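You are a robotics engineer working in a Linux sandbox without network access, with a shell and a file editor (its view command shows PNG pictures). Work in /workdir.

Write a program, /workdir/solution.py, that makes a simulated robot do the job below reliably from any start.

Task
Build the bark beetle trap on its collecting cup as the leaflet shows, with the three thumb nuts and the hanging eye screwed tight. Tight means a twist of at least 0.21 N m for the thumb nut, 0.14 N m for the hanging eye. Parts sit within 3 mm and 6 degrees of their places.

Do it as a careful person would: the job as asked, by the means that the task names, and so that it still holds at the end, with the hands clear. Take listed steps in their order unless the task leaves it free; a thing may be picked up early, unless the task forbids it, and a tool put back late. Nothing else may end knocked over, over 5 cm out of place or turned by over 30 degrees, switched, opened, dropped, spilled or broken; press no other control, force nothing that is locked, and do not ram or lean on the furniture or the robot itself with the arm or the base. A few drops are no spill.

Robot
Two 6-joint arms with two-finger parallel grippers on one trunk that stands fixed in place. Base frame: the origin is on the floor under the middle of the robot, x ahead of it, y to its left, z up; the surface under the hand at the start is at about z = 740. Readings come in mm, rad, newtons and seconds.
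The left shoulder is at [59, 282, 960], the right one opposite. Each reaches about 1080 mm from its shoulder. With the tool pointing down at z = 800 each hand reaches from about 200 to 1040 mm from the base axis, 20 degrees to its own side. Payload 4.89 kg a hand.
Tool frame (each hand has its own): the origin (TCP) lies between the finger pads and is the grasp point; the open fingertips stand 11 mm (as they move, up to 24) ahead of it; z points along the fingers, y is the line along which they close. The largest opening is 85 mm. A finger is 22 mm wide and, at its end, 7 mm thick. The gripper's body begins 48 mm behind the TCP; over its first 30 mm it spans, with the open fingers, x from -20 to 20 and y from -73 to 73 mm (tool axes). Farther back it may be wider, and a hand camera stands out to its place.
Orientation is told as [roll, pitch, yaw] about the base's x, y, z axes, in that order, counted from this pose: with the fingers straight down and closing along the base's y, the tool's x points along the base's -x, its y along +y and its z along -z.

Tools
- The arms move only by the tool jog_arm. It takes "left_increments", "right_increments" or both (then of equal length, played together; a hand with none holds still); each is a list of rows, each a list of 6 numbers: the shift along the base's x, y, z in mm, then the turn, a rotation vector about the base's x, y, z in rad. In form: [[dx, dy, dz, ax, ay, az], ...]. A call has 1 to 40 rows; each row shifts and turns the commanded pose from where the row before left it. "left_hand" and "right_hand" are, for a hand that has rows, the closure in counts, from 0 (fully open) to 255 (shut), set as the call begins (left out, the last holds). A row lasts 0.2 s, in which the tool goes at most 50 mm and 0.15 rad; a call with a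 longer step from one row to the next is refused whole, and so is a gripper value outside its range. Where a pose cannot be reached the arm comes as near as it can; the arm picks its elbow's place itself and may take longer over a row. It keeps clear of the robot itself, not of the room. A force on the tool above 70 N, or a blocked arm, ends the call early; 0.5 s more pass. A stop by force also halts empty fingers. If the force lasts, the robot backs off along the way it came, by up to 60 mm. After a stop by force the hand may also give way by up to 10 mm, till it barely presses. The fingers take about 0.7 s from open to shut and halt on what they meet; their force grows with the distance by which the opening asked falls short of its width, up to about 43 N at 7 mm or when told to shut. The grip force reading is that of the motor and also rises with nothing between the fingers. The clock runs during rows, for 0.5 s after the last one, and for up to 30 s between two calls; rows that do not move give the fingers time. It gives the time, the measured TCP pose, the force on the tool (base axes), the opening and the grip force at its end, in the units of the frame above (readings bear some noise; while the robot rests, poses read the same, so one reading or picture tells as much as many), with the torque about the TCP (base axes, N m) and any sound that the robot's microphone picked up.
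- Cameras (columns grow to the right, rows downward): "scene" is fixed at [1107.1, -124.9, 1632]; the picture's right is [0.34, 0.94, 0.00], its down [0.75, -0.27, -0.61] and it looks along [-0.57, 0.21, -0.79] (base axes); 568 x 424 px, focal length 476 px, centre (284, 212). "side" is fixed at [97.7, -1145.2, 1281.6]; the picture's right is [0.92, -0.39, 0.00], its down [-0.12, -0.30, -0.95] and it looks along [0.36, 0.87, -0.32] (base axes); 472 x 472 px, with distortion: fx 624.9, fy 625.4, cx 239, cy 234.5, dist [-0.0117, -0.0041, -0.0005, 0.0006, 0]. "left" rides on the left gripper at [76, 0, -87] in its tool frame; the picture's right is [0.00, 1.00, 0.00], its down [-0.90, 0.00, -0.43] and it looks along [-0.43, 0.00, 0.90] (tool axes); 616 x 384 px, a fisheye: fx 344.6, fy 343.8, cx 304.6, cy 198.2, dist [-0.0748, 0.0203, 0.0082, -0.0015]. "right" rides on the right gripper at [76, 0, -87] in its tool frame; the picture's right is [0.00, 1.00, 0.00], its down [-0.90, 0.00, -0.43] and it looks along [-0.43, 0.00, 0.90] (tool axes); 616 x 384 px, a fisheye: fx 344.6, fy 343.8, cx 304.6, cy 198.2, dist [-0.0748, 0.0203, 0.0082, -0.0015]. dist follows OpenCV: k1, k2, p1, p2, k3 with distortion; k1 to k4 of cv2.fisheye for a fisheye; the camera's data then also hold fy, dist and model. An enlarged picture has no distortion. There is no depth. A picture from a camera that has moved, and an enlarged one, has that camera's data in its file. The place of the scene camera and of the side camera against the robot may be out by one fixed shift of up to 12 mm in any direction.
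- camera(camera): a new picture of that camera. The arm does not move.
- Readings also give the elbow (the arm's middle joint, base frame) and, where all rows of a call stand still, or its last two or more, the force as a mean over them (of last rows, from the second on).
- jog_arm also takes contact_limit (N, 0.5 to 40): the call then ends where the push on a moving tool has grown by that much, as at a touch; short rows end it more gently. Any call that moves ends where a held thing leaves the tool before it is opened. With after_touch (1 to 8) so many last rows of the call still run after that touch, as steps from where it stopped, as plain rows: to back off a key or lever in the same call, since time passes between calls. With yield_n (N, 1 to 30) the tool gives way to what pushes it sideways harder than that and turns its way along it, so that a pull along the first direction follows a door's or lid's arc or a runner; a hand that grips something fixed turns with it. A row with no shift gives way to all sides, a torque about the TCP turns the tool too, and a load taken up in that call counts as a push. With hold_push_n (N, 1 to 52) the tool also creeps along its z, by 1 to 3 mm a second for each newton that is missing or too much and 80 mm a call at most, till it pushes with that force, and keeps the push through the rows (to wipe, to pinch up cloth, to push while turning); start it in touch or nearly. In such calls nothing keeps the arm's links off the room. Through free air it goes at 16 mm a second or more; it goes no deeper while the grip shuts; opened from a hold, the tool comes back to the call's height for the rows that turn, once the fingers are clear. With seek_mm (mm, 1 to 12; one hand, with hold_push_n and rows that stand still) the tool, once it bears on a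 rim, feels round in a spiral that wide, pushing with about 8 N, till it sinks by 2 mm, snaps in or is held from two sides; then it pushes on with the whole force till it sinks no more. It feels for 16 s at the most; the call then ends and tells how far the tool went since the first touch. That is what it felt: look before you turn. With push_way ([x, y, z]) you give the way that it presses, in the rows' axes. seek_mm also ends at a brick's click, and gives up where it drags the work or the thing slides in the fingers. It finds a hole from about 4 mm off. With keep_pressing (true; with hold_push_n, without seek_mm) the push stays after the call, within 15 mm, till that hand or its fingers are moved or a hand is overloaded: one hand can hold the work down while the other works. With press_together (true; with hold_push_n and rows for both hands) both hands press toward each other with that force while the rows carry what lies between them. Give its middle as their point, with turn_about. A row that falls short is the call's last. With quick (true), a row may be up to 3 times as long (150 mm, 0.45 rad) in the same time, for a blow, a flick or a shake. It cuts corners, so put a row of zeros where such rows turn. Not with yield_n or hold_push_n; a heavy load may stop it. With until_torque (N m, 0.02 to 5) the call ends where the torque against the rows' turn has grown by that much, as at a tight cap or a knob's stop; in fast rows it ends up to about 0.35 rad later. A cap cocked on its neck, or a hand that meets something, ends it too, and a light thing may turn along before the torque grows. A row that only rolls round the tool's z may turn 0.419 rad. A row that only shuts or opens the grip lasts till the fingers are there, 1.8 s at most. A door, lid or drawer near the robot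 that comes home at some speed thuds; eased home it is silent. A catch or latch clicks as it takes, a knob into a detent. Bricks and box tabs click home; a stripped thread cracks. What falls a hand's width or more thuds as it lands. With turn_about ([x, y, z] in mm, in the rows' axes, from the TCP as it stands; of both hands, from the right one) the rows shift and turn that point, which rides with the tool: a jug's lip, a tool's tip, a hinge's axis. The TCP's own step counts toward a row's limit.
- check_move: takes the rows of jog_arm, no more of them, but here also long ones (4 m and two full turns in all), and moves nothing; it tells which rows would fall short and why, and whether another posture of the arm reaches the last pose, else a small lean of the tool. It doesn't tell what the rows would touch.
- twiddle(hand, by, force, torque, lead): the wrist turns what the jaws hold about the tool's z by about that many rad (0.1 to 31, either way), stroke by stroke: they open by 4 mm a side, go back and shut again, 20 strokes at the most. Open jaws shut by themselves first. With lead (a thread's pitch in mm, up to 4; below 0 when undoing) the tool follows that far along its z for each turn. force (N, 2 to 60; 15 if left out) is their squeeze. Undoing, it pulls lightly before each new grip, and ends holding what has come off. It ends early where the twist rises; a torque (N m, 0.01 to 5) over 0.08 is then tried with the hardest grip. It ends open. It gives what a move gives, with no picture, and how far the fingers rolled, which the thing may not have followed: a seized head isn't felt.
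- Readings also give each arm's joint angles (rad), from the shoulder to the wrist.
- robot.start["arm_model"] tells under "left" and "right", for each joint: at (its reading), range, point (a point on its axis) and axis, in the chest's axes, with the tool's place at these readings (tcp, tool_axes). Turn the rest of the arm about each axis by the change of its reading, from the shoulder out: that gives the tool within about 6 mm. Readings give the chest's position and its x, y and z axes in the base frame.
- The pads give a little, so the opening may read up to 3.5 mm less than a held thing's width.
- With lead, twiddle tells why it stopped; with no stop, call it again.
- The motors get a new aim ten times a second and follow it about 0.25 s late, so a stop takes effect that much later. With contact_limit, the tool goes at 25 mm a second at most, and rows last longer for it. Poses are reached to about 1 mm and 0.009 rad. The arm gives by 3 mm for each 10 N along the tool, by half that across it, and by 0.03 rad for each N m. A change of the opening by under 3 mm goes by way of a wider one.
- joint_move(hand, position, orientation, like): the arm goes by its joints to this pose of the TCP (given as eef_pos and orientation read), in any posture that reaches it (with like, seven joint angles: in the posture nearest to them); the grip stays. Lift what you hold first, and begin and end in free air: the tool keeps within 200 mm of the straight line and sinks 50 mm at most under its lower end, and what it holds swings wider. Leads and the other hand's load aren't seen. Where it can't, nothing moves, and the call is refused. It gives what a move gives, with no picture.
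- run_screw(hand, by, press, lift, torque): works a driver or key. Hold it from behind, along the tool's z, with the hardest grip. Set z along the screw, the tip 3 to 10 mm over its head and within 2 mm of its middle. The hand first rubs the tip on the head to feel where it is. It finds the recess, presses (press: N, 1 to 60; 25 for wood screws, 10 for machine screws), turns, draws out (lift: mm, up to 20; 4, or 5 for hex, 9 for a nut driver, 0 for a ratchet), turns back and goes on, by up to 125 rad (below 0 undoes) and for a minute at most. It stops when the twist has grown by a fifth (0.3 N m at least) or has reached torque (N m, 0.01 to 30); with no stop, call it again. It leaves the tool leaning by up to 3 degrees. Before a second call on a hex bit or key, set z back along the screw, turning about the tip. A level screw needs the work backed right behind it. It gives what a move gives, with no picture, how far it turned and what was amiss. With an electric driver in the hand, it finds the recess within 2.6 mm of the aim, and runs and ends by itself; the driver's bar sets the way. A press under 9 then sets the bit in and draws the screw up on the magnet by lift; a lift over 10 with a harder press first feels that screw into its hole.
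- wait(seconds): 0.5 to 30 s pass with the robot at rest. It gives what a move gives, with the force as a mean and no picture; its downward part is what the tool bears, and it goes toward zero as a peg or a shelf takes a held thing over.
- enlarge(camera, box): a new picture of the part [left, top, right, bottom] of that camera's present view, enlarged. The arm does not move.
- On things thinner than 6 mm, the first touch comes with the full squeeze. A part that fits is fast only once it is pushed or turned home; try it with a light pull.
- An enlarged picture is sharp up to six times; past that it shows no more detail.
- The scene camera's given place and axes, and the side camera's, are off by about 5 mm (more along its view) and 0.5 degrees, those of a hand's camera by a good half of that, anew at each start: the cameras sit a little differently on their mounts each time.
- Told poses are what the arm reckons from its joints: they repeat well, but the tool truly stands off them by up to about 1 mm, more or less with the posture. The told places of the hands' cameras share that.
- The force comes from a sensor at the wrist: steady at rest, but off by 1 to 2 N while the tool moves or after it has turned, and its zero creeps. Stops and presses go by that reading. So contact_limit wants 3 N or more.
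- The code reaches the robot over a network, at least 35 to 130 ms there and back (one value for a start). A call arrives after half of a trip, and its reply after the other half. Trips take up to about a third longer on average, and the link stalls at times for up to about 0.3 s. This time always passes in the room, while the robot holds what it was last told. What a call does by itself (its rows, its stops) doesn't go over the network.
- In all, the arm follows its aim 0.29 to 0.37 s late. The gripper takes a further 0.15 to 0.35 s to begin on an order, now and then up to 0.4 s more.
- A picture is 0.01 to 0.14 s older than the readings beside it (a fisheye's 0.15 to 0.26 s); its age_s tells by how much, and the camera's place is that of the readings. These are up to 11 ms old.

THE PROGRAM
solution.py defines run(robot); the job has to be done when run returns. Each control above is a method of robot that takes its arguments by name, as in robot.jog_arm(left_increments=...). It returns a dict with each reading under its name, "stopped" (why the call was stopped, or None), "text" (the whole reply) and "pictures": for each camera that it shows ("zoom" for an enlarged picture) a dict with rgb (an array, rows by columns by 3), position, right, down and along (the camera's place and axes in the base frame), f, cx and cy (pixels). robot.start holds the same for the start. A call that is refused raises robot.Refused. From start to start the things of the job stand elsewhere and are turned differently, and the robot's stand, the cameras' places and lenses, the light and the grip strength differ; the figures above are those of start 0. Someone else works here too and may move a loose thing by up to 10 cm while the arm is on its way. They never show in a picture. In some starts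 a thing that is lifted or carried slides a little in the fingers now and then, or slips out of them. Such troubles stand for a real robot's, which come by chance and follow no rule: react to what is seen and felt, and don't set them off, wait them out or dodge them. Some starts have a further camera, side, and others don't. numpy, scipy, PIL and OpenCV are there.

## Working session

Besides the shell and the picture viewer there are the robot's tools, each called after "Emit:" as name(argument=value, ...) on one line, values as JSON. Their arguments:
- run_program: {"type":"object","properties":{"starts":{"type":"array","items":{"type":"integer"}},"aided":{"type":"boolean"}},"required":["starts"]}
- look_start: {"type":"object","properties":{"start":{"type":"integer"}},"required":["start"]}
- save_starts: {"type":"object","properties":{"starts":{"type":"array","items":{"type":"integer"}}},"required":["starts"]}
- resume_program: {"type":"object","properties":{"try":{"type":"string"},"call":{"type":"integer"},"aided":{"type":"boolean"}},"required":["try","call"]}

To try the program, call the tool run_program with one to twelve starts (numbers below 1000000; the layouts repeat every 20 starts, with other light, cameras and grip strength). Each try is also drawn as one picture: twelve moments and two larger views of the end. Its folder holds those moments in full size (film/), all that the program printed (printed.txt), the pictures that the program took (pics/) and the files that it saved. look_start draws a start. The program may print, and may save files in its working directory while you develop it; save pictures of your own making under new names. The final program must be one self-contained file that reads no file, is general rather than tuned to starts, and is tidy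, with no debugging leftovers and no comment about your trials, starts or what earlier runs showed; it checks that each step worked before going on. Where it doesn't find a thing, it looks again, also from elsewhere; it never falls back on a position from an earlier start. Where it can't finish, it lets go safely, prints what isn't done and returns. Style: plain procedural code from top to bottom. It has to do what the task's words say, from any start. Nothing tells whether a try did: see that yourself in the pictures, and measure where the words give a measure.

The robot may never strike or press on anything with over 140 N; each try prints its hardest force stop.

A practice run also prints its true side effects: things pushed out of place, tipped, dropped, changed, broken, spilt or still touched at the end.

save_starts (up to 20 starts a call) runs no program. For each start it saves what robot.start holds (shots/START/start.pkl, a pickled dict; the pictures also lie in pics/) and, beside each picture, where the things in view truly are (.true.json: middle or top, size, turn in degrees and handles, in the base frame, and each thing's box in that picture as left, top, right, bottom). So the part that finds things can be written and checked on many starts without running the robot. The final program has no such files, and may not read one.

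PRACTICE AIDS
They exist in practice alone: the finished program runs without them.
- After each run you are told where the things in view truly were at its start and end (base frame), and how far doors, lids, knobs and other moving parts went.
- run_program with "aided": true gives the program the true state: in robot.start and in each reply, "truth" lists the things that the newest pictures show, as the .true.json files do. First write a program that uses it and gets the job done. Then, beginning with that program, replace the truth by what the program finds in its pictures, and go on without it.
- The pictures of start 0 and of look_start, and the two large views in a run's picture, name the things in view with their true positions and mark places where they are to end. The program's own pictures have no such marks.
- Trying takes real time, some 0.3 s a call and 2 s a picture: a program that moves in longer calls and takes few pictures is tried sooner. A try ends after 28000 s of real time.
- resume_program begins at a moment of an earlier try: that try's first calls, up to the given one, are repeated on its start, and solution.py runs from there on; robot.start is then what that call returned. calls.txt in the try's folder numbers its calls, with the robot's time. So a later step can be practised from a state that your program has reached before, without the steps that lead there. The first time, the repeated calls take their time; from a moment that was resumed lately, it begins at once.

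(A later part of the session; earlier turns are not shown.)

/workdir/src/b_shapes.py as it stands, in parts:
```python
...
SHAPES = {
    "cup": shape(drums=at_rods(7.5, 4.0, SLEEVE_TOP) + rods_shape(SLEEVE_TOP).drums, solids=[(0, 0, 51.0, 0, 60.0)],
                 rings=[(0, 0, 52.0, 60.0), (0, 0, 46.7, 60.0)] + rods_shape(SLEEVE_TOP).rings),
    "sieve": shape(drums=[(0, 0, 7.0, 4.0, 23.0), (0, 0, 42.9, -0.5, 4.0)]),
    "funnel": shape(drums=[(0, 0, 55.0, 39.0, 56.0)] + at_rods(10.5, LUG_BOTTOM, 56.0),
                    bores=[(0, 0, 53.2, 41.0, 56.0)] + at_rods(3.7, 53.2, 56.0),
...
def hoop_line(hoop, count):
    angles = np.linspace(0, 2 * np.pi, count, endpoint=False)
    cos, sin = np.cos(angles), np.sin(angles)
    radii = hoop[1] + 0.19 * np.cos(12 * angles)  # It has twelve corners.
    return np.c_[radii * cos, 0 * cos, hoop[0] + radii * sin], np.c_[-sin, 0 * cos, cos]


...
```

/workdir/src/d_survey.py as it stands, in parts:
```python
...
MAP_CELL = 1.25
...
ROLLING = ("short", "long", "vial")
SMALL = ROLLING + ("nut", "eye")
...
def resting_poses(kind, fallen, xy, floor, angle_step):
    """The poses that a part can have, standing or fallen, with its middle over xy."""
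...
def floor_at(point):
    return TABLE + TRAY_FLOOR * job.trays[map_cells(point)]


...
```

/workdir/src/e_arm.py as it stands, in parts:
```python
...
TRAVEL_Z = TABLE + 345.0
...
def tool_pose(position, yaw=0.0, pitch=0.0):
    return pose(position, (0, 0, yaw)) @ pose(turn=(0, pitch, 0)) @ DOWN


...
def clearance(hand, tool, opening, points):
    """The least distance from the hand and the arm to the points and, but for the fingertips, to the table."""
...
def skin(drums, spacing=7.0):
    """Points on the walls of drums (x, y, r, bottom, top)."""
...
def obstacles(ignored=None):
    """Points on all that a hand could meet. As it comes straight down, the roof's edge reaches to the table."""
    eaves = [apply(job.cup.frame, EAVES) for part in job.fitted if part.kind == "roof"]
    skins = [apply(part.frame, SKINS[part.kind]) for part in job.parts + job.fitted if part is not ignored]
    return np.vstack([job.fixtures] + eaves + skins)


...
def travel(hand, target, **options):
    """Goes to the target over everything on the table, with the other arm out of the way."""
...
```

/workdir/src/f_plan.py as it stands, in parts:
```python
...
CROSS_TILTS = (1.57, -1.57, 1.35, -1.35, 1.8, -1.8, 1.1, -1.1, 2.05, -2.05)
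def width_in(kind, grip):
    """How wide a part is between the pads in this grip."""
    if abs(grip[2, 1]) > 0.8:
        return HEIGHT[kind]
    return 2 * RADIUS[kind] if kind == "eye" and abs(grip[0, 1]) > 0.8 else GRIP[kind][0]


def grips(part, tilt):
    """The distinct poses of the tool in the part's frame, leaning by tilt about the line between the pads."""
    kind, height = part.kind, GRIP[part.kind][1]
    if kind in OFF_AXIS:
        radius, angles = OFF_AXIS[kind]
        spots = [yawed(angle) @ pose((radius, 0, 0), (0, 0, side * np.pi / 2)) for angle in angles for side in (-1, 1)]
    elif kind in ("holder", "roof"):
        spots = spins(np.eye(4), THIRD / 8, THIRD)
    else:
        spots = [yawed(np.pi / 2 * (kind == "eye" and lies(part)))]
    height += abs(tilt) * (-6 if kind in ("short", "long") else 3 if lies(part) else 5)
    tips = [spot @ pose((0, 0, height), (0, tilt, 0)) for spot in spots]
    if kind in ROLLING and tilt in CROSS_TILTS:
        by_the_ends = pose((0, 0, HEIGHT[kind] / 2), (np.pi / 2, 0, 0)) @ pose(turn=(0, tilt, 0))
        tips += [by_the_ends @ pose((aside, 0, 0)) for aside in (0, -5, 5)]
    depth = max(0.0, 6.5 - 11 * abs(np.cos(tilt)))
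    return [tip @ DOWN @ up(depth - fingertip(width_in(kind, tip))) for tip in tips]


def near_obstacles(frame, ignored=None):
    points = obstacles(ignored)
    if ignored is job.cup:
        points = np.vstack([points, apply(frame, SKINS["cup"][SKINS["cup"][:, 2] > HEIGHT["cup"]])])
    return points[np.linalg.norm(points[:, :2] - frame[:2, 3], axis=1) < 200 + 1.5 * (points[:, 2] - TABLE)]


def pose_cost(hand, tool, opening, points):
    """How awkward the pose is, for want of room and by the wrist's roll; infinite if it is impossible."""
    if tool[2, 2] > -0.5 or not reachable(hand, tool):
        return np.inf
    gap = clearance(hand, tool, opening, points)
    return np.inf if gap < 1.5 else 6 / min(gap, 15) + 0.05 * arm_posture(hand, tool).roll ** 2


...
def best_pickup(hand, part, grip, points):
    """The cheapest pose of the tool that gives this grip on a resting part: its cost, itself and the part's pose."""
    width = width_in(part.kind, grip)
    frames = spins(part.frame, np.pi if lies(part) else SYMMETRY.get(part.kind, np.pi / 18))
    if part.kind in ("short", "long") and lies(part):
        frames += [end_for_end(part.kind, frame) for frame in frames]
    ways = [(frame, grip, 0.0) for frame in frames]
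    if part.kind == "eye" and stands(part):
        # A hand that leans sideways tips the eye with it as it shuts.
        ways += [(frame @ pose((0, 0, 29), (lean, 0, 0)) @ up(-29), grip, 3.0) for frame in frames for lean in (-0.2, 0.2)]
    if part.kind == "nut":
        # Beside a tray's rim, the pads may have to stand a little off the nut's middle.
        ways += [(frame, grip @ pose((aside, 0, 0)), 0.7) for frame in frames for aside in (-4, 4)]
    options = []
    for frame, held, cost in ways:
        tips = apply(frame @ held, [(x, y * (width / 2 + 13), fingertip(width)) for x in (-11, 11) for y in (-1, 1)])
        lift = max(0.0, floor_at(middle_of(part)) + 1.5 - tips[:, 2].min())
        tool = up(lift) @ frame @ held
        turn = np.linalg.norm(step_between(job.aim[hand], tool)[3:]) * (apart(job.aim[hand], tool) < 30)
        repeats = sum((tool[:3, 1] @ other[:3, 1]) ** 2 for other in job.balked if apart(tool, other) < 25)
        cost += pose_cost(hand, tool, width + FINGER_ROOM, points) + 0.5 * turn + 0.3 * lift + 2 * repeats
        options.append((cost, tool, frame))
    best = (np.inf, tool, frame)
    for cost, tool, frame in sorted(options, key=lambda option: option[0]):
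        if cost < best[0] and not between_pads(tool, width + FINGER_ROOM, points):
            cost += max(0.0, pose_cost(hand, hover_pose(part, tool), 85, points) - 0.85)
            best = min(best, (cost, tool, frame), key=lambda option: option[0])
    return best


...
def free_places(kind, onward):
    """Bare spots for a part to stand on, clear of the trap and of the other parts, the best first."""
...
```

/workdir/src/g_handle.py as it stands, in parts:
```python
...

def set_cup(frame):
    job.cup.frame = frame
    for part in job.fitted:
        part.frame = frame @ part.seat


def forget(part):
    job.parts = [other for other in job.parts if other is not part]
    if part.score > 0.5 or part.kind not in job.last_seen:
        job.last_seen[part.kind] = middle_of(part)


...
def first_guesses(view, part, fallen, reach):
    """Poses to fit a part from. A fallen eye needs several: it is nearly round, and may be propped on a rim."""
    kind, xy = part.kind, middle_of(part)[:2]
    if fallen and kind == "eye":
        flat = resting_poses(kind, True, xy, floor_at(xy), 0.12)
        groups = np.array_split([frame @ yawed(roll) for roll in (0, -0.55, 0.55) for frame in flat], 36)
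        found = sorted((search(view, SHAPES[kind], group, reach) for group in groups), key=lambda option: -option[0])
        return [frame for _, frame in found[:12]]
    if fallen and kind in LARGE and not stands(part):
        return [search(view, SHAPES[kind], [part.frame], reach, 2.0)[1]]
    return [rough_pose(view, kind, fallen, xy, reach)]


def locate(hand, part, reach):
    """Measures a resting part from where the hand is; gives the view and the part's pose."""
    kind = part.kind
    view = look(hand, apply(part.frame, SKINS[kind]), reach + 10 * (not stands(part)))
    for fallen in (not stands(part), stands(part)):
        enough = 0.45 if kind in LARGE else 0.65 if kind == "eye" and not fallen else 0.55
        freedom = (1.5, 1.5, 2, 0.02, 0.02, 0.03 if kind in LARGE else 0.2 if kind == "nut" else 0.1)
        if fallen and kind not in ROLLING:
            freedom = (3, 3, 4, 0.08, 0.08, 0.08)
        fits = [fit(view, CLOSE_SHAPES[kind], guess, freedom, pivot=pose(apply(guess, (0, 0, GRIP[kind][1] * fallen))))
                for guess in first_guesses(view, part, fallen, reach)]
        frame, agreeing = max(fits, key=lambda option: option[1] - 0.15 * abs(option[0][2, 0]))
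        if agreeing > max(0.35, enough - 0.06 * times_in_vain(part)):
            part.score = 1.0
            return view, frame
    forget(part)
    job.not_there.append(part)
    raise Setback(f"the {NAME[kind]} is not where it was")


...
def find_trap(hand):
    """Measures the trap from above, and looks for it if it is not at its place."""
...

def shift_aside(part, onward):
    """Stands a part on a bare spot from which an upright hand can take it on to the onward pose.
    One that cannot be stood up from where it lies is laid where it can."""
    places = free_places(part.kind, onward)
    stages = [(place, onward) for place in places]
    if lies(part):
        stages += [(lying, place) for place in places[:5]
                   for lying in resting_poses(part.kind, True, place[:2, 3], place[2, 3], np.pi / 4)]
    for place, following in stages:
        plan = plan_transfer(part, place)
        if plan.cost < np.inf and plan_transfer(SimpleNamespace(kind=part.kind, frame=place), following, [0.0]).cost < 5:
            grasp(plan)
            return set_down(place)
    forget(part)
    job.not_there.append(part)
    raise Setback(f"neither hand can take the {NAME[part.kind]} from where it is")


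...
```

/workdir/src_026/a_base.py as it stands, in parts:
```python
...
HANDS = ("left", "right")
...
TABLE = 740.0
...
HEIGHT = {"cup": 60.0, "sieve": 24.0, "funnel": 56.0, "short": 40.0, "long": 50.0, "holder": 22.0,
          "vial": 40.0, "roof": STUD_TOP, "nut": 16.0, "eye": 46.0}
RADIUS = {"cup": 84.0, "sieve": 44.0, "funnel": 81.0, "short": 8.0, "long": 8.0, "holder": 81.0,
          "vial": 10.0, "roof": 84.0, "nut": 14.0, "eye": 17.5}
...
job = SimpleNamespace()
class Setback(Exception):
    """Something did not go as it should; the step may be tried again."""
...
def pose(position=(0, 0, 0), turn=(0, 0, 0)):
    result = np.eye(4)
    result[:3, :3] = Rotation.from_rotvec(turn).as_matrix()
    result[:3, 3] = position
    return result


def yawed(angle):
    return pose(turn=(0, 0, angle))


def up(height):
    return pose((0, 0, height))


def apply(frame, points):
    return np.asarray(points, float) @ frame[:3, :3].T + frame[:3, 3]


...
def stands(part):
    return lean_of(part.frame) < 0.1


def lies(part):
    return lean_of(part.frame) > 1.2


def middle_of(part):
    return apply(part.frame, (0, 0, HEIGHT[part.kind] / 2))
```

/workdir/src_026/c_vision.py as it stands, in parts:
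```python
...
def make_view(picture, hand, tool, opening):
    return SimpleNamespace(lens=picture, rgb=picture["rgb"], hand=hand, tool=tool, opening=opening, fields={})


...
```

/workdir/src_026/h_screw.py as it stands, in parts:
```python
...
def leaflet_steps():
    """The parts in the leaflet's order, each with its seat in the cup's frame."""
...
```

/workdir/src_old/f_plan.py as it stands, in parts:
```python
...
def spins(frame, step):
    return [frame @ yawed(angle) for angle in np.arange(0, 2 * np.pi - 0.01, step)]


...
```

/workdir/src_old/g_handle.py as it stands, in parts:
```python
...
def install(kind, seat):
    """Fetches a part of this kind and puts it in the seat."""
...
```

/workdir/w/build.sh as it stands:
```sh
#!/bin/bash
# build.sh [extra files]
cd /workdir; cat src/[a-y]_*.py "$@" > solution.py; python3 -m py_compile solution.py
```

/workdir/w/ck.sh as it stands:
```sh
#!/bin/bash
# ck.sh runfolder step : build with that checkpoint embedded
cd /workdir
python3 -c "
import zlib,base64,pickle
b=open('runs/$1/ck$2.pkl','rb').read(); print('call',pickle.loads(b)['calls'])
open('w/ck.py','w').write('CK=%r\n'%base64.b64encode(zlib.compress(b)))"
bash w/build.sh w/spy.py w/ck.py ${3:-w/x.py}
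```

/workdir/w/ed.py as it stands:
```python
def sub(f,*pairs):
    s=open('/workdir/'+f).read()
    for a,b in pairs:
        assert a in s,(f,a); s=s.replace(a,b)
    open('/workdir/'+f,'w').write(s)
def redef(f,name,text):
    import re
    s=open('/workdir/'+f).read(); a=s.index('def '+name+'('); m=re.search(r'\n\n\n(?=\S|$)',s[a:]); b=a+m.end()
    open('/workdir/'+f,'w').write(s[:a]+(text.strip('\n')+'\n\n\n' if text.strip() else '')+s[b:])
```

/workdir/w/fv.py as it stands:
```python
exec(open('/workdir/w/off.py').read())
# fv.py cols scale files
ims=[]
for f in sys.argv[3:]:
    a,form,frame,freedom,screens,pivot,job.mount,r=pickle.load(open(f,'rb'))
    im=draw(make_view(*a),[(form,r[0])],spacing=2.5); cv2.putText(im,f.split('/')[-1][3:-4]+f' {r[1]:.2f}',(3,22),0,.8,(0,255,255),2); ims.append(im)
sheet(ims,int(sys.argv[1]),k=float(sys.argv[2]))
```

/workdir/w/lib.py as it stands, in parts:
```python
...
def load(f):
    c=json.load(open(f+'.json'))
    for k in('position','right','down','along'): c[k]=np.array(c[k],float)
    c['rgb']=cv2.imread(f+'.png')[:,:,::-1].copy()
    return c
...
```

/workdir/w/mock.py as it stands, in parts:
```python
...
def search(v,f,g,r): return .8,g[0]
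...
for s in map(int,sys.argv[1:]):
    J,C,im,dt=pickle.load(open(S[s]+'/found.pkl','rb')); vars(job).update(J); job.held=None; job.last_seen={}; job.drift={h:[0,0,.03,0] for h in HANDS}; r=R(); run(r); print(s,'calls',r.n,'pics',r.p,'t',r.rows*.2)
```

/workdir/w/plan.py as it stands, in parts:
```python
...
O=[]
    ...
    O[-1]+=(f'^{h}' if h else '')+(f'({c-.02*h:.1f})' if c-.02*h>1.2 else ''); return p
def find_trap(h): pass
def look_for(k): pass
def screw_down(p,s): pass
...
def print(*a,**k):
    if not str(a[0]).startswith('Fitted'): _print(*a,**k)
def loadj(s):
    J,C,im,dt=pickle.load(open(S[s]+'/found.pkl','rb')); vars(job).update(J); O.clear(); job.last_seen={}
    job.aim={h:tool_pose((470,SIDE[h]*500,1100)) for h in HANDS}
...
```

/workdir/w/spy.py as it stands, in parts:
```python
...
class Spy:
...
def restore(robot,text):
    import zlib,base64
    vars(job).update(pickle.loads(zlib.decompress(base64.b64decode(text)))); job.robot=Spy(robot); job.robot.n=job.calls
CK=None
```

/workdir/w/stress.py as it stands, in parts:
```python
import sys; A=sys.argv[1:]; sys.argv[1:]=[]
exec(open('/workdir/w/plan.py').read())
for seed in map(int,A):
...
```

View /workdir/w/a.png

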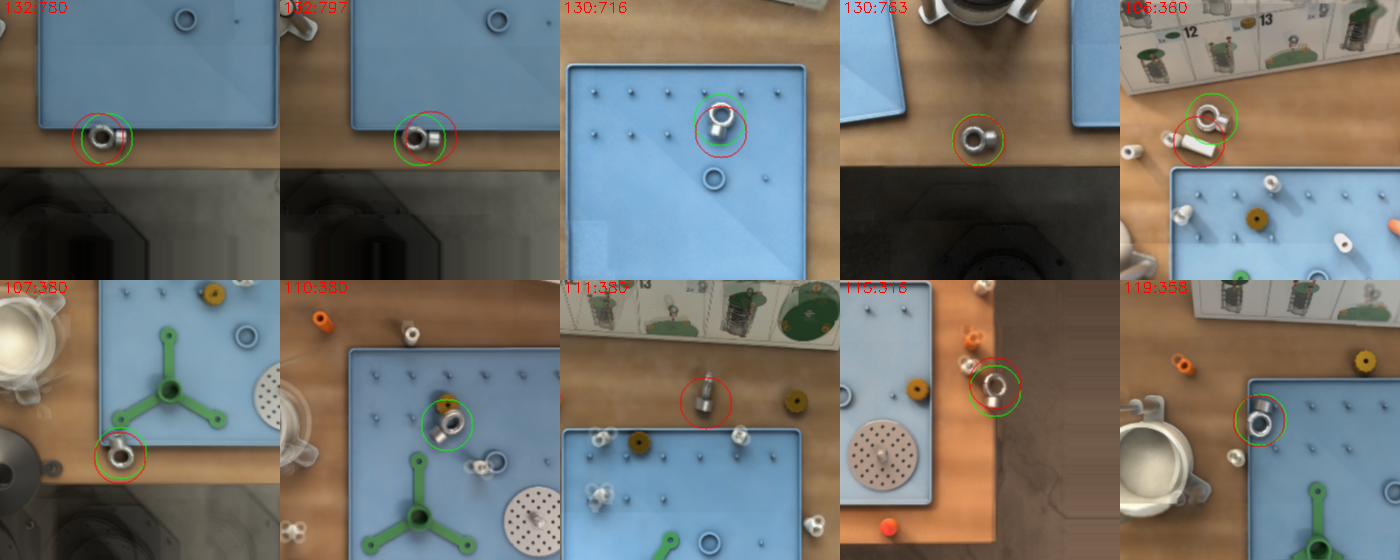

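```bash
cd /workdir && cat > w/t.py <<'E'
import sys; sys.path.insert(0,'w')
from ed import *
sub('src/g_handle.py',
("""        flat = resting_poses(kind, True, xy, floor_at(xy), 0.12)
        groups = np.array_split([frame @ yawed(roll) for roll in (0, -0.55, 0.55) for frame in flat], 36)
        found = sorted((search(view, SHAPES[kind], group, reach) for group in groups), key=lambda option: -option[0])
        return [frame for _, frame in found[:12]]
""","""        guesses = [heading @ pose((0, 0, z), (0, lean, 0)) @ yawed(np.pi / 2 + roll) @ up(-HEIGHT[kind] / 2)
                   for z, lean, roll in FALLEN_EYE for heading in spins(pose((*xy, floor_at(xy))), np.pi / 27)]
        found = [search(view, SHAPES[kind], guesses[first:first + 9], reach) for first in range(0, len(guesses), 9)]
        return [frame for _, frame in sorted(found, key=lambda option: -option[0])[:12]]
"""),
("""def set_cup(frame):""","""# How a fallen eye may lie, flat, propped or on edge: the height of its middle, its lean and its roll.
FALLEN_EYE = ((7.5, 1.78, 0), (11, 1.57, 0), (11, 1.57, -0.55), (11, 1.57, 0.55), (16, 1.33, np.pi / 2))


def set_cup(frame):"""),
("option[1] - 0.15 * abs(option[0][2, 0])","option[1] - 0.15 * min(abs(option[0][2, 0]), 0.5)"))
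sub('src/f_plan.py',
("""        spots = [yawed(np.pi / 2 * (kind == "eye" and lies(part)))]
""","""        spots = [np.eye(4)] + [yawed(np.pi / 2)] * (kind == "eye" and lies(part))
"""))
sub('w/spy.py',("job.robot=Spy(robot); job.robot.n=job.calls","job.robot=Spy(robot); job.robot.n=job.calls; job.inland = cv2.distanceTransform(np.pad(np.uint8(job.table), 1), cv2.DIST_L2, 5)[1:-1, 1:-1] * MAP_CELL"))
sub('w/plan.py',("O.clear();","O.clear(); job.inland = cv2.distanceTransform(np.pad(np.uint8(job.table), 1), cv2.DIST_L2, 5)[1:-1, 1:-1] * MAP_CELL;"))
sub('w/mock.py',("job.held=None; job.last","job.held=None; job.inland = cv2.distanceTransform(np.pad(np.uint8(job.table), 1), cv2.DIST_L2, 5)[1:-1, 1:-1] * MAP_CELL; job.last"))
E
python3 w/t.py
cat > w/t3.py <<'E'
import sys; A=sys.argv[1:]; sys.argv[1:]=[]
exec(open('/workdir/w/plan.py').read()); 
def ck(d,i):
    vars(job).update(pickle.load(open(f'/workdir/runs/{d}/ck{i}.pkl','rb'))); job.inland = cv2.distanceTransform(np.pad(np.uint8(job.table), 1), cv2.DIST_L2, 5)[1:-1, 1:-1] * MAP_CELL
ck('026_start126',17)
p=[p for p in job.parts if p.kind=='nut'][0]; print(p.frame[:3,3])
c,tool,f=best_pickup('right',p,grips(p,0.0)[0],near_obstacles(p.frame,p)); print(c,tool, clearance('right',tool,40,job.fixtures))
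ck('026_start132','r780')
A,form,frame,freedom,screens,pivot,job.mount,r=pickle.load(open(glob.glob('runs/026_start132/fit783*')[0],'rb')); v=make_view(*A)
look=lambda *a:v
p=SimpleNamespace(kind='eye',frame=resting_poses('eye',True,(383,-192),740,1)[0],score=.4); job.parts.append(p)
p.frame=locate('right',p,14)[1]; print(p.frame); t0=time.time()
try: install(*leaflet_steps()[-1])
except Setback as e: print(e)
print(O,time.time()-t0)
E
python3 w/t3.py; (python3 w/plan.py 0 1 2 3 4 5 6 7 8 9 > w/p1.txt &  python3 w/plan.py 10 11 12 13 14 15 16 17 18 19 > w/p2.txt; wait); cat w/p1.txt w/p2.txt | sed -E 's/s .* ro/s ro/'; python3 w/mock.py 6 7 | grep -v -E 'Fitted|tight'
```

```text
[ 555.99 -369.27  740.  ]
1.6217331827633577 [[   0.      1.      0.    555.99]
 [   1.     -0.      0.   -373.27]
 [   0.      0.     -1.    771.78]
 [   0.      0.      0.      1.  ]] 7.2745349637918935
[[  -0.85   -0.52    0.08  382.27]
 [   0.08    0.02    1.   -215.02]
 [  -0.52    0.86    0.03  749.4 ]
 [   0.      0.      0.      1.  ]]
['ey~1.00[6.3]>(420,-70)', 'ey'] 0.874866247177124
0 16s roL nu nu nu ey
1 17s roL nu nu nu[4.0] ey[1.6]
2 13s roL nu nu nu[2.5] ey
3 17s roL nu nu nu ey
4 15s roL nu nu nu ey
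5 19s roL nuL nu nuL~.60>(630,-230) nu ey
6 13s roL nu nu[1.4] nu ey
7 15s roL nu[1.6] nu nu ey
8 14s roL nu nu[2.1] nu ey
9 16s roL nu nu nu ey[5.0]
10 18s roL nu nu nu ey
11 16s roL nu nu[2.9] nu ey
12 16s roL nu nu nu ey
13 17s roL nu nu nu ey
14 16s roL nu nu nu ey
15 14s roL nu nu nu ey
16 18s roL nu nu nu eyL
17 17s roL nu nu nuL~.15[2.5]>(500,230) nuL ey
18 17s roL nu nu nu ey
19 14s roL nu nu nu ey
The trap is built.
6 calls 409 pics 119 t 819.7
Setback: the hanging eye does not run down its thread.
The trap is built.
7 calls 529 pics 146 t 1010.1
```

```bash
cd /workdir && bash w/ck.sh 026_start132 r780 w/full.py
```

```text
call 780
```

Emit:
resume_program(try="026_start132", call=780)

```text
start 132: the program crashed; ended at 1433 s after 0 calls; force stops 0; side effects: none; picture: runs/027_start132/film.png
truly, at the start (base frame, mm): collecting cup middle [573.0, 14.0, 868.0], turned -88.0 degrees; trap funnel middle [416.0, 438.0, 772.0], turned 44.0 degrees; trap funnel middle [480.0, 222.0, 772.0], turned -58.0 degrees; trap funnel middle [741.0, 75.0, 768.0], turned -82.0 degrees; short spacer middle [708.0, -332.0, 760.0], turned 124.0 degrees; short spacer middle [375.0, -33.0, 760.0], turned 131.0 degrees; short spacer middle [699.0, -117.0, 760.0], turned -86.0 degrees; short spacer middle [578.0, -133.0, 764.0], turned 127.0 degrees; short spacer middle [533.0, -457.0, 760.0], turned 109.0 degrees; short spacer middle [592.0, -170.0, 764.0], turned 125.0 degrees; long spacer middle [642.0, -118.0, 769.0], turned -100.0 degrees; long spacer middle [457.0, 45.0, 765.0], turned 30.0 degrees; long spacer middle [449.0, -416.0, 765.0], turned -63.0 degrees; drain sieve middle [457.0, -343.0, 756.0], turned -90.0 degrees; lure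 holder middle [481.0, -193.0, 755.0], turned -90.0 degrees; lure vial middle [709.0, -163.0, 760.0], turned -175.0 degrees
truly, at the end (base frame, mm): collecting cup middle [572.0, 14.0, 868.0], turned -89.0 degrees; trap funnel middle [550.0, 24.0, 894.0], turned 31.0 degrees; trap funnel middle [569.0, 14.0, 850.0], turned -89.0 degrees; trap funnel middle [569.0, 14.0, 806.0], turned -89.0 degrees; short spacer middle [520.0, 74.0, 898.0], turned 135.0 degrees; short spacer middle [522.0, -48.0, 854.0], turned 111.0 degrees; short spacer middle [626.0, 15.0, 898.0], turned -38.0 degrees; short spacer middle [626.0, 15.0, 854.0], turned 80.0 degrees; short spacer middle [523.0, -48.0, 898.0], turned 128.0 degrees; short spacer middle [520.0, 73.0, 854.0], turned 126.0 degrees; long spacer middle [521.0, 74.0, 951.0], turned -58.0 degrees; long spacer middle [627.0, 15.0, 951.0], turned 72.0 degrees; long spacer middle [523.0, -48.0, 951.0], turned -22.0 degrees; drain sieve middle [556.0, 13.0, 759.0], turned -80.0 degrees; lure holder middle [574.0, 14.0, 933.0], turned -89.0 degrees; lure vial middle [557.0, 14.0, 946.0], turned -155.0 degrees
Traceback (most recent call last):
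  File "solution.py", line 1798, in run
    begin(robot)
    ~~~~~^^^^^^^
  File "solution.py", line 1855, in begin
    restore(robot,CK) if CK else _begin(Spy(robot))
                                 ~~~~~~^^^^^^^^^^^^
  File "solution.py", line 1010, in begin
    camera[:3] = np.column_stack([job.lens[hand][key] for key in ("right", "down", "along", "position")])
                                  ~~~~~~~~^^^^^^
KeyError: 'left'
```

```bash
cd /workdir && sed -i '1{/^CK=None/d}' w/full.py && bash w/ck.sh 026_start132 r780 w/full.py; grep -c '^CK=' solution.py
```

```text
call 780
2
```

Emit:
resume_program(try="026_start132", call=780)

```text
start 132: the program ran to its end; ended at 2069 s after 360 calls; force stops 0; side effects: none; picture: runs/028_start132/film.png
truly, at the start (base frame, mm): collecting cup middle [573.0, 14.0, 868.0], turned -88.0 degrees; trap funnel middle [416.0, 438.0, 772.0], turned 44.0 degrees; trap funnel middle [480.0, 222.0, 772.0], turned -58.0 degrees; trap funnel middle [741.0, 75.0, 768.0], turned -82.0 degrees; short spacer middle [708.0, -332.0, 760.0], turned 124.0 degrees; short spacer middle [375.0, -33.0, 760.0], turned 131.0 degrees; short spacer middle [699.0, -117.0, 760.0], turned -86.0 degrees; short spacer middle [578.0, -133.0, 764.0], turned 127.0 degrees; short spacer middle [533.0, -457.0, 760.0], turned 109.0 degrees; short spacer middle [592.0, -170.0, 764.0], turned 125.0 degrees; long spacer middle [642.0, -118.0, 769.0], turned -100.0 degrees; long spacer middle [457.0, 45.0, 765.0], turned 30.0 degrees; long spacer middle [449.0, -416.0, 765.0], turned -63.0 degrees; drain sieve middle [457.0, -343.0, 756.0], turned -90.0 degrees; lure holder middle [481.0, -193.0, 755.0], turned -90.0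 degrees; lure vial middle [709.0, -163.0, 760.0], turned -175.0 degrees
truly, at the end (base frame, mm): collecting cup middle [572.0, 14.0, 868.0], turned -89.0 degrees; trap funnel middle [550.0, 24.0, 894.0], turned 31.0 degrees; trap funnel middle [569.0, 14.0, 850.0], turned -89.0 degrees; trap funnel middle [569.0, 14.0, 806.0], turned -89.0 degrees; short spacer middle [520.0, 74.0, 898.0], turned 135.0 degrees; short spacer middle [522.0, -48.0, 854.0], turned 111.0 degrees; short spacer middle [626.0, 15.0, 898.0], turned -38.0 degrees; short spacer middle [626.0, 15.0, 854.0], turned 80.0 degrees; short spacer middle [523.0, -48.0, 898.0], turned 128.0 degrees; short spacer middle [520.0, 73.0, 854.0], turned 126.0 degrees; long spacer middle [521.0, 74.0, 951.0], turned -58.0 degrees; long spacer middle [627.0, 15.0, 951.0], turned 72.0 degrees; long spacer middle [523.0, -48.0, 951.0], turned -22.0 degrees; drain sieve middle [556.0, 13.0, 759.0], turned -80.0 degrees; lure holder middle [574.0, 14.0, 933.0], turned -89.0 degrees; lure vial middle [557.0, 14.0, 946.0], turned -155.0 degrees
791 Setback: neither hand can take the hanging eye from where it is.
840 Setback: neither hand can take the hanging eye from where it is.
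889 Setback: no hanging eye is to be seen.
941 Setback: the hanging eye is not where it was.
991 Setback: no hanging eye is to be seen.
1040 Setback: no hanging eye is to be seen.
1089 Setback: no hanging eye is to be seen.
1138 Setback: no hanging eye is to be seen.
1138 Not done: hanging eye.
```

```bash
cd /workdir && cat > w/t.py <<'E'
import sys; sys.path.insert(0,'w')
from ed import *
sub('src/f_plan.py',
("""    if kind in ROLLING and tilt in CROSS_TILTS:
""","""    if tilt in CROSS_TILTS:
"""),
("tips += [by_the_ends @ pose((aside, 0, 0)) for aside in (0, -5, 5)]","tips += [spot @ by_the_ends @ pose((aside, 0, 0)) for spot in spots for aside in (0, -5, 5)]"),
("    if tilt in CROSS_TILTS:","    if kind in SMALL and tilt in CROSS_TILTS:"))
sub('src/g_handle.py',
("""def shift_aside(part, onward):""",'''def inspect(part):
    """Measures a part from as close above as a hand can come."""
    points = obstacles(part)
    options = [(pose_cost(hand, tool, 85, points) + z / 100, hand, tool) for hand in HANDS for z in (TABLE + 130, TRAVEL_Z)
               for tool in spins(tool_pose((*middle_of(part)[:2], z)), np.pi / 6)]
    cost, hand, tool = min(options, key=lambda option: option[0])
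    if cost < np.inf:
        travel(hand, tool, opening=85)
        part.frame = locate(hand, part, 14)[1]


def shift_aside(part, onward):'''),
("""    places = free_places(part.kind, onward)
    stages""","""    if not stands(part):
        inspect(part)
    places = free_places(part.kind, onward)
    stages"""))
sub('w/plan.py',("def find_trap(h): pass","def find_trap(h): pass\ndef inspect(p): pass"))
E
python3 w/t.py
cat >> w/t3.py <<'E'
for hd in np.arange(0,6.2,.52):
  for lean in (1.78,):
    ck('026_start132','r780'); O.clear()
    fr=pose((383,-192,747.5),(0,0,hd))@pose(turn=(0,lean,0))@yawed(np.pi/2)@up(-23)
    P=apply(fr,np.vstack([skin([(0,0,11,0,12)],2),hoop_line((29,17.5,0),24)[0]])); rim=job.fixtures[np.abs(job.fixtures[:,1]+192)<10][:,0].min()
    fr=pose((rim-P[:,0].max(),0,0))@fr
    job.parts.append(SimpleNamespace(kind='eye',frame=fr,score=.4)); t0=time.time()
    try: install(*leaflet_steps()[-1])
    except Setback as e: print(e)
    print(round(hd,1),O,round(time.time()-t0))
E
python3 w/t3.py
```

```text
[ 555.99 -369.27  740.  ]
1.6217331827633577 [[   0.      1.      0.    555.99]
 [   1.     -0.      0.   -373.27]
 [   0.      0.     -1.    771.78]
 [   0.      0.      0.      1.  ]] 7.2745349637918935
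[[  -0.85   -0.52    0.08  382.27]
 [   0.08    0.02    1.   -215.02]
 [  -0.52    0.86    0.03  749.4 ]
 [   0.      0.      0.      1.  ]]
['ey~1.00[6.3]>(420,-70)', 'ey'] 0.6801209449768066
0.0 ['ey~0.80[3.5]>(420,-70)', 'ey'] 1
neither hand can take the hanging eye from where it is
0.5 [] 10
neither hand can take the hanging eye from where it is
1.0 [] 11
1.6 ['ey~1.57[3.2]>(436,-86)', 'ey~0.80[2.9]>(410,80)', 'eyL'] 3
2.1 ['ey~1.57[2.7]>(436,-86)', 'ey~0.80[2.9]>(410,80)', 'eyL'] 2
2.6 ['ey~0.80[2.0]>(420,-70)', 'ey'] 1
3.1 ['ey~1.57[3.3]>(436,-86)', 'ey~0.80[2.9]>(410,80)', 'eyL'] 2
3.6 ['ey~1.57[3.2]>(436,-86)', 'ey~0.80[2.9]>(410,80)', 'eyL'] 2
4.2 ['ey~1.57[3.7]>(436,-86)', 'ey~0.80[2.9]>(410,80)', 'eyL'] 2
4.7 ['eyL~1.57[3.1]>(436,-86)', 'ey~0.80[2.9]>(410,80)', 'eyL'] 2
neither hand can take the hanging eye from where it is
5.2 [] 9
neither hand can take the hanging eye from where it is
5.7 [] 10
```

```bash
cd /workdir && cat > w/t.py <<'E'
import sys; sys.path.insert(0,'w')
from ed import *
sub('src/f_plan.py',
("""    depth = max(0.0, 6.5""","""    if kind == "eye" and tilt in CROSS_TILTS:
        tips += [spot @ pose((0, 0, 3), (0, tilt, 0)) for spot in spots]  # By its foot.
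    depth = max(0.0, 6.5"""),
("""    return 2 * RADIUS[kind] if kind == "eye" and""","""    if kind == "eye" and (grip @ up(22))[2, 3] < 10:
        return 22.0
    return 2 * RADIUS[kind] if kind == "eye" and"""))
E
python3 w/t.py; python3 w/t3.py | tail -12; bash w/ck.sh 026_start132 r780 w/full.py
```

```text
0.0 ['ey~0.80[3.5]>(420,-70)', 'ey'] 1
0.5 ['ey~1.35>(420,-48)', 'ey~0.80[1.6]>(410,80)', 'eyL'] 3
1.0 ['ey~1.80[2.3]>(486,-156)', 'ey~0.80[1.8]>(410,-50)', 'ey'] 6
1.6 ['ey~1.57[3.2]>(436,-86)', 'ey~0.80[2.9]>(410,80)', 'eyL'] 2
2.1 ['ey~1.57[2.7]>(436,-86)', 'ey~0.80[2.9]>(410,80)', 'eyL'] 2
2.6 ['ey~0.80[2.0]>(420,-70)', 'ey'] 1
3.1 ['ey~1.57[3.3]>(436,-86)', 'ey~0.80[2.9]>(410,80)', 'eyL'] 2
3.6 ['ey~1.57[3.2]>(436,-86)', 'ey~0.80[2.9]>(410,80)', 'eyL'] 2
4.2 ['ey~1.57[3.7]>(436,-86)', 'ey~0.80[2.9]>(410,80)', 'eyL'] 2
4.7 ['eyL~1.57[3.1]>(436,-86)', 'ey~0.80[2.9]>(410,80)', 'eyL'] 2
5.2 ['ey~1.80[2.3]>(486,-156)', 'ey~0.80[1.8]>(410,-50)', 'ey'] 6
5.7 ['ey~1.35>(436,-54)', 'ey~0.80[2.8]>(410,80)', 'eyL'] 1
call 780
```

Emit:
resume_program(try="026_start132", call=780)

```text
start 132: the program ran to its end; ended at 1909 s after 193 calls; force stops 0; side effects: none; picture: runs/029_start132/film.png
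truly, at the start (base frame, mm): collecting cup middle [573.0, 14.0, 868.0], turned -88.0 degrees; trap funnel middle [416.0, 438.0, 772.0], turned 44.0 degrees; trap funnel middle [480.0, 222.0, 772.0], turned -58.0 degrees; trap funnel middle [741.0, 75.0, 768.0], turned -82.0 degrees; short spacer middle [708.0, -332.0, 760.0], turned 124.0 degrees; short spacer middle [375.0, -33.0, 760.0], turned 131.0 degrees; short spacer middle [699.0, -117.0, 760.0], turned -86.0 degrees; short spacer middle [578.0, -133.0, 764.0], turned 127.0 degrees; short spacer middle [533.0, -457.0, 760.0], turned 109.0 degrees; short spacer middle [592.0, -170.0, 764.0], turned 125.0 degrees; long spacer middle [642.0, -118.0, 769.0], turned -100.0 degrees; long spacer middle [457.0, 45.0, 765.0], turned 30.0 degrees; long spacer middle [449.0, -416.0, 765.0], turned -63.0 degrees; drain sieve middle [457.0, -343.0, 756.0], turned -90.0 degrees; lure holder middle [481.0, -193.0, 755.0], turned -90.0 degrees; lure vial middle [709.0, -163.0, 760.0], turned -175.0 degrees
truly, at the end (base frame, mm): collecting cup middle [573.0, 14.0, 868.0], turned -89.0 degrees; trap funnel middle [551.0, 24.0, 894.0], turned 31.0 degrees; trap funnel middle [570.0, 14.0, 850.0], turned -90.0 degrees; trap funnel middle [570.0, 14.0, 806.0], turned -90.0 degrees; short spacer middle [521.0, 74.0, 898.0], turned 134.0 degrees; short spacer middle [522.0, -47.0, 854.0], turned 111.0 degrees; short spacer middle [626.0, 14.0, 898.0], turned -39.0 degrees; short spacer middle [627.0, 14.0, 854.0], turned 80.0 degrees; short spacer middle [523.0, -48.0, 898.0], turned 127.0 degrees; short spacer middle [521.0, 73.0, 854.0], turned 126.0 degrees; long spacer middle [522.0, 74.0, 951.0], turned -58.0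 degrees; long spacer middle [627.0, 15.0, 951.0], turned 72.0 degrees; long spacer middle [523.0, -47.0, 951.0], turned -22.0 degrees; drain sieve middle [557.0, 13.0, 759.0], turned -80.0 degrees; lure holder middle [575.0, 14.0, 933.0], turned -89.0 degrees; lure vial middle [557.0, 14.0, 946.0], turned -155.0 degrees
805 Setback: the fingers did not shut on the hanging eye alone.
812 Setback: neither hand can take the hanging eye from where it is.
875 Setback: the fingers did not shut on the hanging eye alone.
970 The hanging eye is tight at 0.21 N m.
972 The trap is built.
```

```bash
cd /workdir; python3 w/l.py 029_start132 791 812 | cut -c1-170;  python3 w/l.py 029_start132 861 915 | grep -E 'pic|o0|##|co3' | cut -c1-170; python3 w/fv.py 5 .45 $(for n in $(grep -o 'fit[0-9]*_[0-9]*_<listcomp>\|fit[0-9]*_[0-9]*_locate' runs/029_start132/trace.txt | cut -c4-6 | uniq); do grep "fit${n}_" runs/029_start132/trace.txt | sort -k2 -r | head -1 | awk '{print "runs/029_start132/"$1".pkl"}'; done)
```

```text
791 pic ## found eye~1.57(382,-191)0.42 call 791
792 R 13x[-1 -307 15|-0.00]  > 467.9 -499.5 1100.5 | .00 .00 .00 F -0 0 2 M .00 -.04 -.11 o 85.1  
793 L 19x[-88 -691 -15|-1.05] o85 > 381.6 -191.5 1085.3 | .00 .00 -1.05 F -2 1 4 M -.13 -.33 .01 o 85.1  
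794 L 10x[0 0 -215|-0.00]  > 381.4 -191.2 870.3 | .00 .00 -1.05 F -3 0 4 M -.04 -.35 .02 o 85.1  
795 pic locate .74 [ .01 -.7 -1.37 4.99 6.82 -17.92] | locate .56 [ .73 -2.25 -4.67 -27.48 11.14 -25.89] | locate .58 [ .34 -.69 -2.39 175.91 -3.1 -27.04] | locate .37 [ 
796 L 10x[0 0 215|0.00]  > 381.5 -191.1 1085.1 | .00 .00 -1.05 F -3 1 3 M -.07 -.40 .01 o 85.1  
797 L 19x[88 691 15|1.05]  > 470.0 499.8 1100.2 | .00 .00 .00 F 1 -0 -2 M .03 .12 .01 o 85.1  
798 R 36x[-118 321 -15|-1.57] o85 > 349.6 -179.3 1084.0 | .62 -.48 -1.97 F 1 -2 -4 M -.11 -.11 .16 o 85.1  
799 R 10x[0 0 -235|-0.00]  > 349.6 -179.2 848.7 | .62 -.48 -1.97 F 1 -2 -5 M -.17 -.16 .17 o 85.1  
800 pic locate .66 [ 1.05 -3.12 -2.6 14.57 43.81 -12.5 ] | locate .35 [ 1.02 -2.36 -1.85 105.96 21.19 -28.15] | locate .33 [ -.65 .58 1.9 49.98 -116.91 4.25] | locate .44
801 R 2x[9 -3 0|0.01] o47 > 358.4 -182.1 848.8 | .59 -.48 -1.95 F 1 -2 -5 M -.19 -.18 .22 o 47.4  
802 R 2x[2 0 -42|0.00]  > 359.4 -182.4 806.9 | .59 -.48 -1.95 F 1 -2 -4 M -.11 -.09 .18 o 47.4  
803 R 11x[15 -1 -28|0.00]  co5.0 > 374.8 -182.8 779.1 | .59 -.48 -1.95 F 0 0 0 M -.04 .00 -.04 o 47.4  
804 R 1x[0 0 0|0.00] o0 > 374.7 -182.8 778.8 | .58 -.48 -1.95 F -0 0 -0 M -.04 -.06 -.02 o 0.0  
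805 R 1x[0 0 0|0.00] o47 > 374.7 -182.8 778.9 | .58 -.48 -1.95 F -0 0 -0 M -.04 -.09 .00 o 47.4  ## Setback: the fingers did not shut on the hanging eye alone. call 805
806 R 12x[0 0 305|0.00]  > 374.4 -183.1 1083.8 | .58 -.48 -1.94 F -0 0 -0 M -.06 -.07 -.02 o 47.4  
807 R 35x[92 -318 15|1.57]  > 468.2 -500.2 1100.1 | .01 -.00 .00 F -1 2 6 M -.34 -.18 -.27 o 47.4  
808 L 17x[87 -486 -15|0.00] o85 > 556.8 13.7 1084.8 | .00 .00 .00 F 2 -0 -1 M .04 .23 .00 o 85.1  
809 pic g .41 [ .02 -.23 -.06 -.36 .26 .7 ] | g .41 [ .01 -.25 -.05 -.4 .25 .62] | measure_trap .65 [ .06 -.07 .07 . -. .33] | ## install eye real 79 call 809
810 L 11x[-172 -208 0|-1.05] o85 > 384.5 -193.9 1084.8 | .00 -.00 -1.04 F -3 1 3 M -.12 -.37 .02 o 85.1  
811 L 10x[0 0 -215|0.00]  > 384.9 -194.1 869.5 | .00 -.00 -1.04 F -3 0 4 M -.05 -.42 .03 o 85.1  
812 pic locate .64 [ .05 -.51 -.66 -4.86 -22.38 -5.81] | locate .46 [ .82 -1.32 -2.81 -46. -38.97 18.57] | locate .57 [ .83 -.31 -1.94 18.4 -27.55 42.23] | locate .34 [ .
861 pic ## found call 861 | ## found eye~1.57(385,-193)0.33 call 861
865 pic locate .64 [ .38 -.44 -1.55 48.96 -22.75 15.73] | locate .57 [ -.36 -.71 -.8 17.04 -21.42 43.48] | locate .56 [ .78 -.35 -2.15 179.46 -31.77 44.44] | locate .39 [
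870 pic locate .65 [ .23 -1.29 -1.43 31.58 36.75 -69.39] | locate .38 [ .91 -1.21 -1.48 116.24 -6.55 .67] | locate .36 [ 1.33 -3.44 -6.54 162.48 -1. -122.51] | locate .56
874 R 1x[0 0 0|0.00] o0 > 379.5 -183.6 778.6 | .58 -.47 -2.00 F -0 -0 -0 M -.01 -.04 .01 o 0.0  
875 R 1x[0 0 0|0.00] o47 > 379.5 -183.5 778.6 | .58 -.47 -2.00 F -0 0 -0 M -.03 -.03 .00 o 47.7  ## Setback: the fingers did not shut on the hanging eye alone. call 875
879 pic g .42 [-.22 -.13 -.08 -.21 .55 -.38] | g .42 [-.23 -.14 -.08 -.23 .59 -.38] | measure_trap .58 [ .09 -.01 .07 . -. .14] | ## install eye real 268 call 879
882 pic locate .29 [ -.04 -.26 -1.12 -86.5 -58.37 -35.47] | locate .41 [ 1.19 -2.11 -2.93 -97.63 -43.1 62.28] | locate .55 [ 2.27 -2.38 -4.8 -95.74 54.09 -2.49] | locate 
887 pic locate .48 [ .87 -1.46 -.84 25.9 -179.3 -46.66] | locate .39 [ -1.03 .9 1.69 -56.81 -76.92 -21.22] | locate .73 [ 1.43 -.36 -1.79 6.91 -281.71 -12.23] | locate .3
891 R 1x[0 0 0|0.00] o0 > 396.7 -205.4 776.7 | .24 -.41 -.73 F 0 0 0 M -.01 .03 .00 o 45.1  
897 pic g .78 [-.09 .4 .65 1.65 -8.75 -3.14] | g .75 [ -1.15 .12 1.77 -3.51 -112.06 1.8 ]
899 R 10x[0 0 -10|0.00]  co3.0 > 421.6 -68.3 773.3 | .00 -.22 .78 F -1 0 -0 M .05 -.07 -.02 o 45.1 row 8 : the force on the tool changed by as much as was asked; the comm
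904 pic locate .66 [ .76 .07 -1.76 -51.66 11.2 28.48] | locate .42 [ .14 -.38 -3.25 -31.62 -13.56 -57.21] | locate .71 [ 1.01 -.18 -2.69 -66.9 -22.46 -48.59] | locate .37
908 pic locate .64 [ .35 .03 -.94 -2.95 -35.5 44.75] | locate .43 [ .25 -.8 -2.69 -8.78 -23.97 -62.74] | locate .38 [ .12 -.64 -3.99 93.73 8.11 1.28] | locate .38 [ .16 -
912 R 1x[0 0 0|0.00] o0 > 408.1 -55.6 765.0 | .06 .97 2.41 F 0 -0 0 M .03 .00 .01 o 32.6  
```

View /workdir/w/a.png

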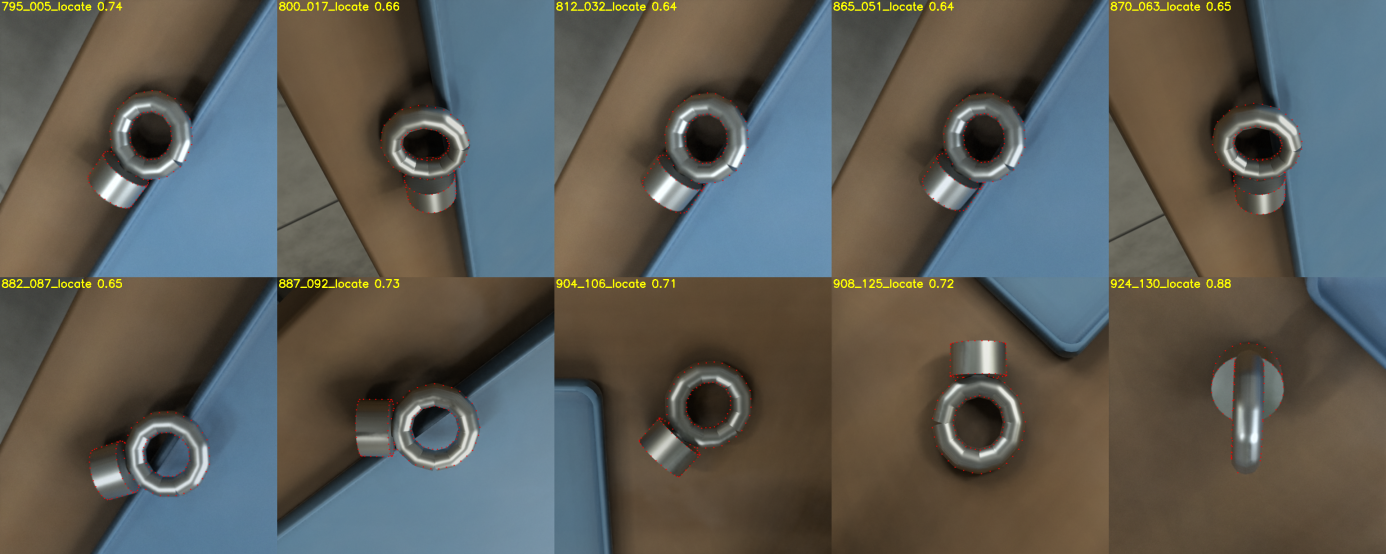

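```bash
cd /workdir && cat > w/t.py <<'E'
import sys; sys.path.insert(0,'w')
from ed import *
sub('src/f_plan.py',("        options.append((cost, tool, frame))\n","        if lift < 6:\n            options.append((cost, tool, frame))\n"))
sub('src/g_handle.py',("""    forget(part)
    job.not_there.append(part)
    raise Setback(f"neither""","""    forget(part)
    job.not_there += [part] * (part.score < 1)
    raise Setback(f"neither"""))
sub('src/g_handle.py',("[part] * (part.score < 1)","[part] * bool(part.score < 1)"))
E
python3 w/t.py; python3 w/t3.py | tail -13 | head -4; python3 w/mock.py 1 | tail -1;  bash w/build.sh w/spy.py w/full.py; df -h /workdir | tail -1
```

```text
0.0 ['ey~0.80[3.5]>(420,-70)', 'ey'] 1
0.5 ['ey~1.35>(420,-48)', 'ey~0.80[1.6]>(410,80)', 'eyL'] 5
1.0 ['ey~1.80[2.3]>(486,-156)', 'ey~0.80[1.8]>(410,-50)', 'ey'] 9
1.6 ['ey~1.57[3.2]>(436,-86)', 'ey~0.80[2.9]>(410,80)', 'eyL'] 3
1 calls 409 pics 119 t 816.3000000000001
/dev/vda        252G   31G   51G  38% /
```

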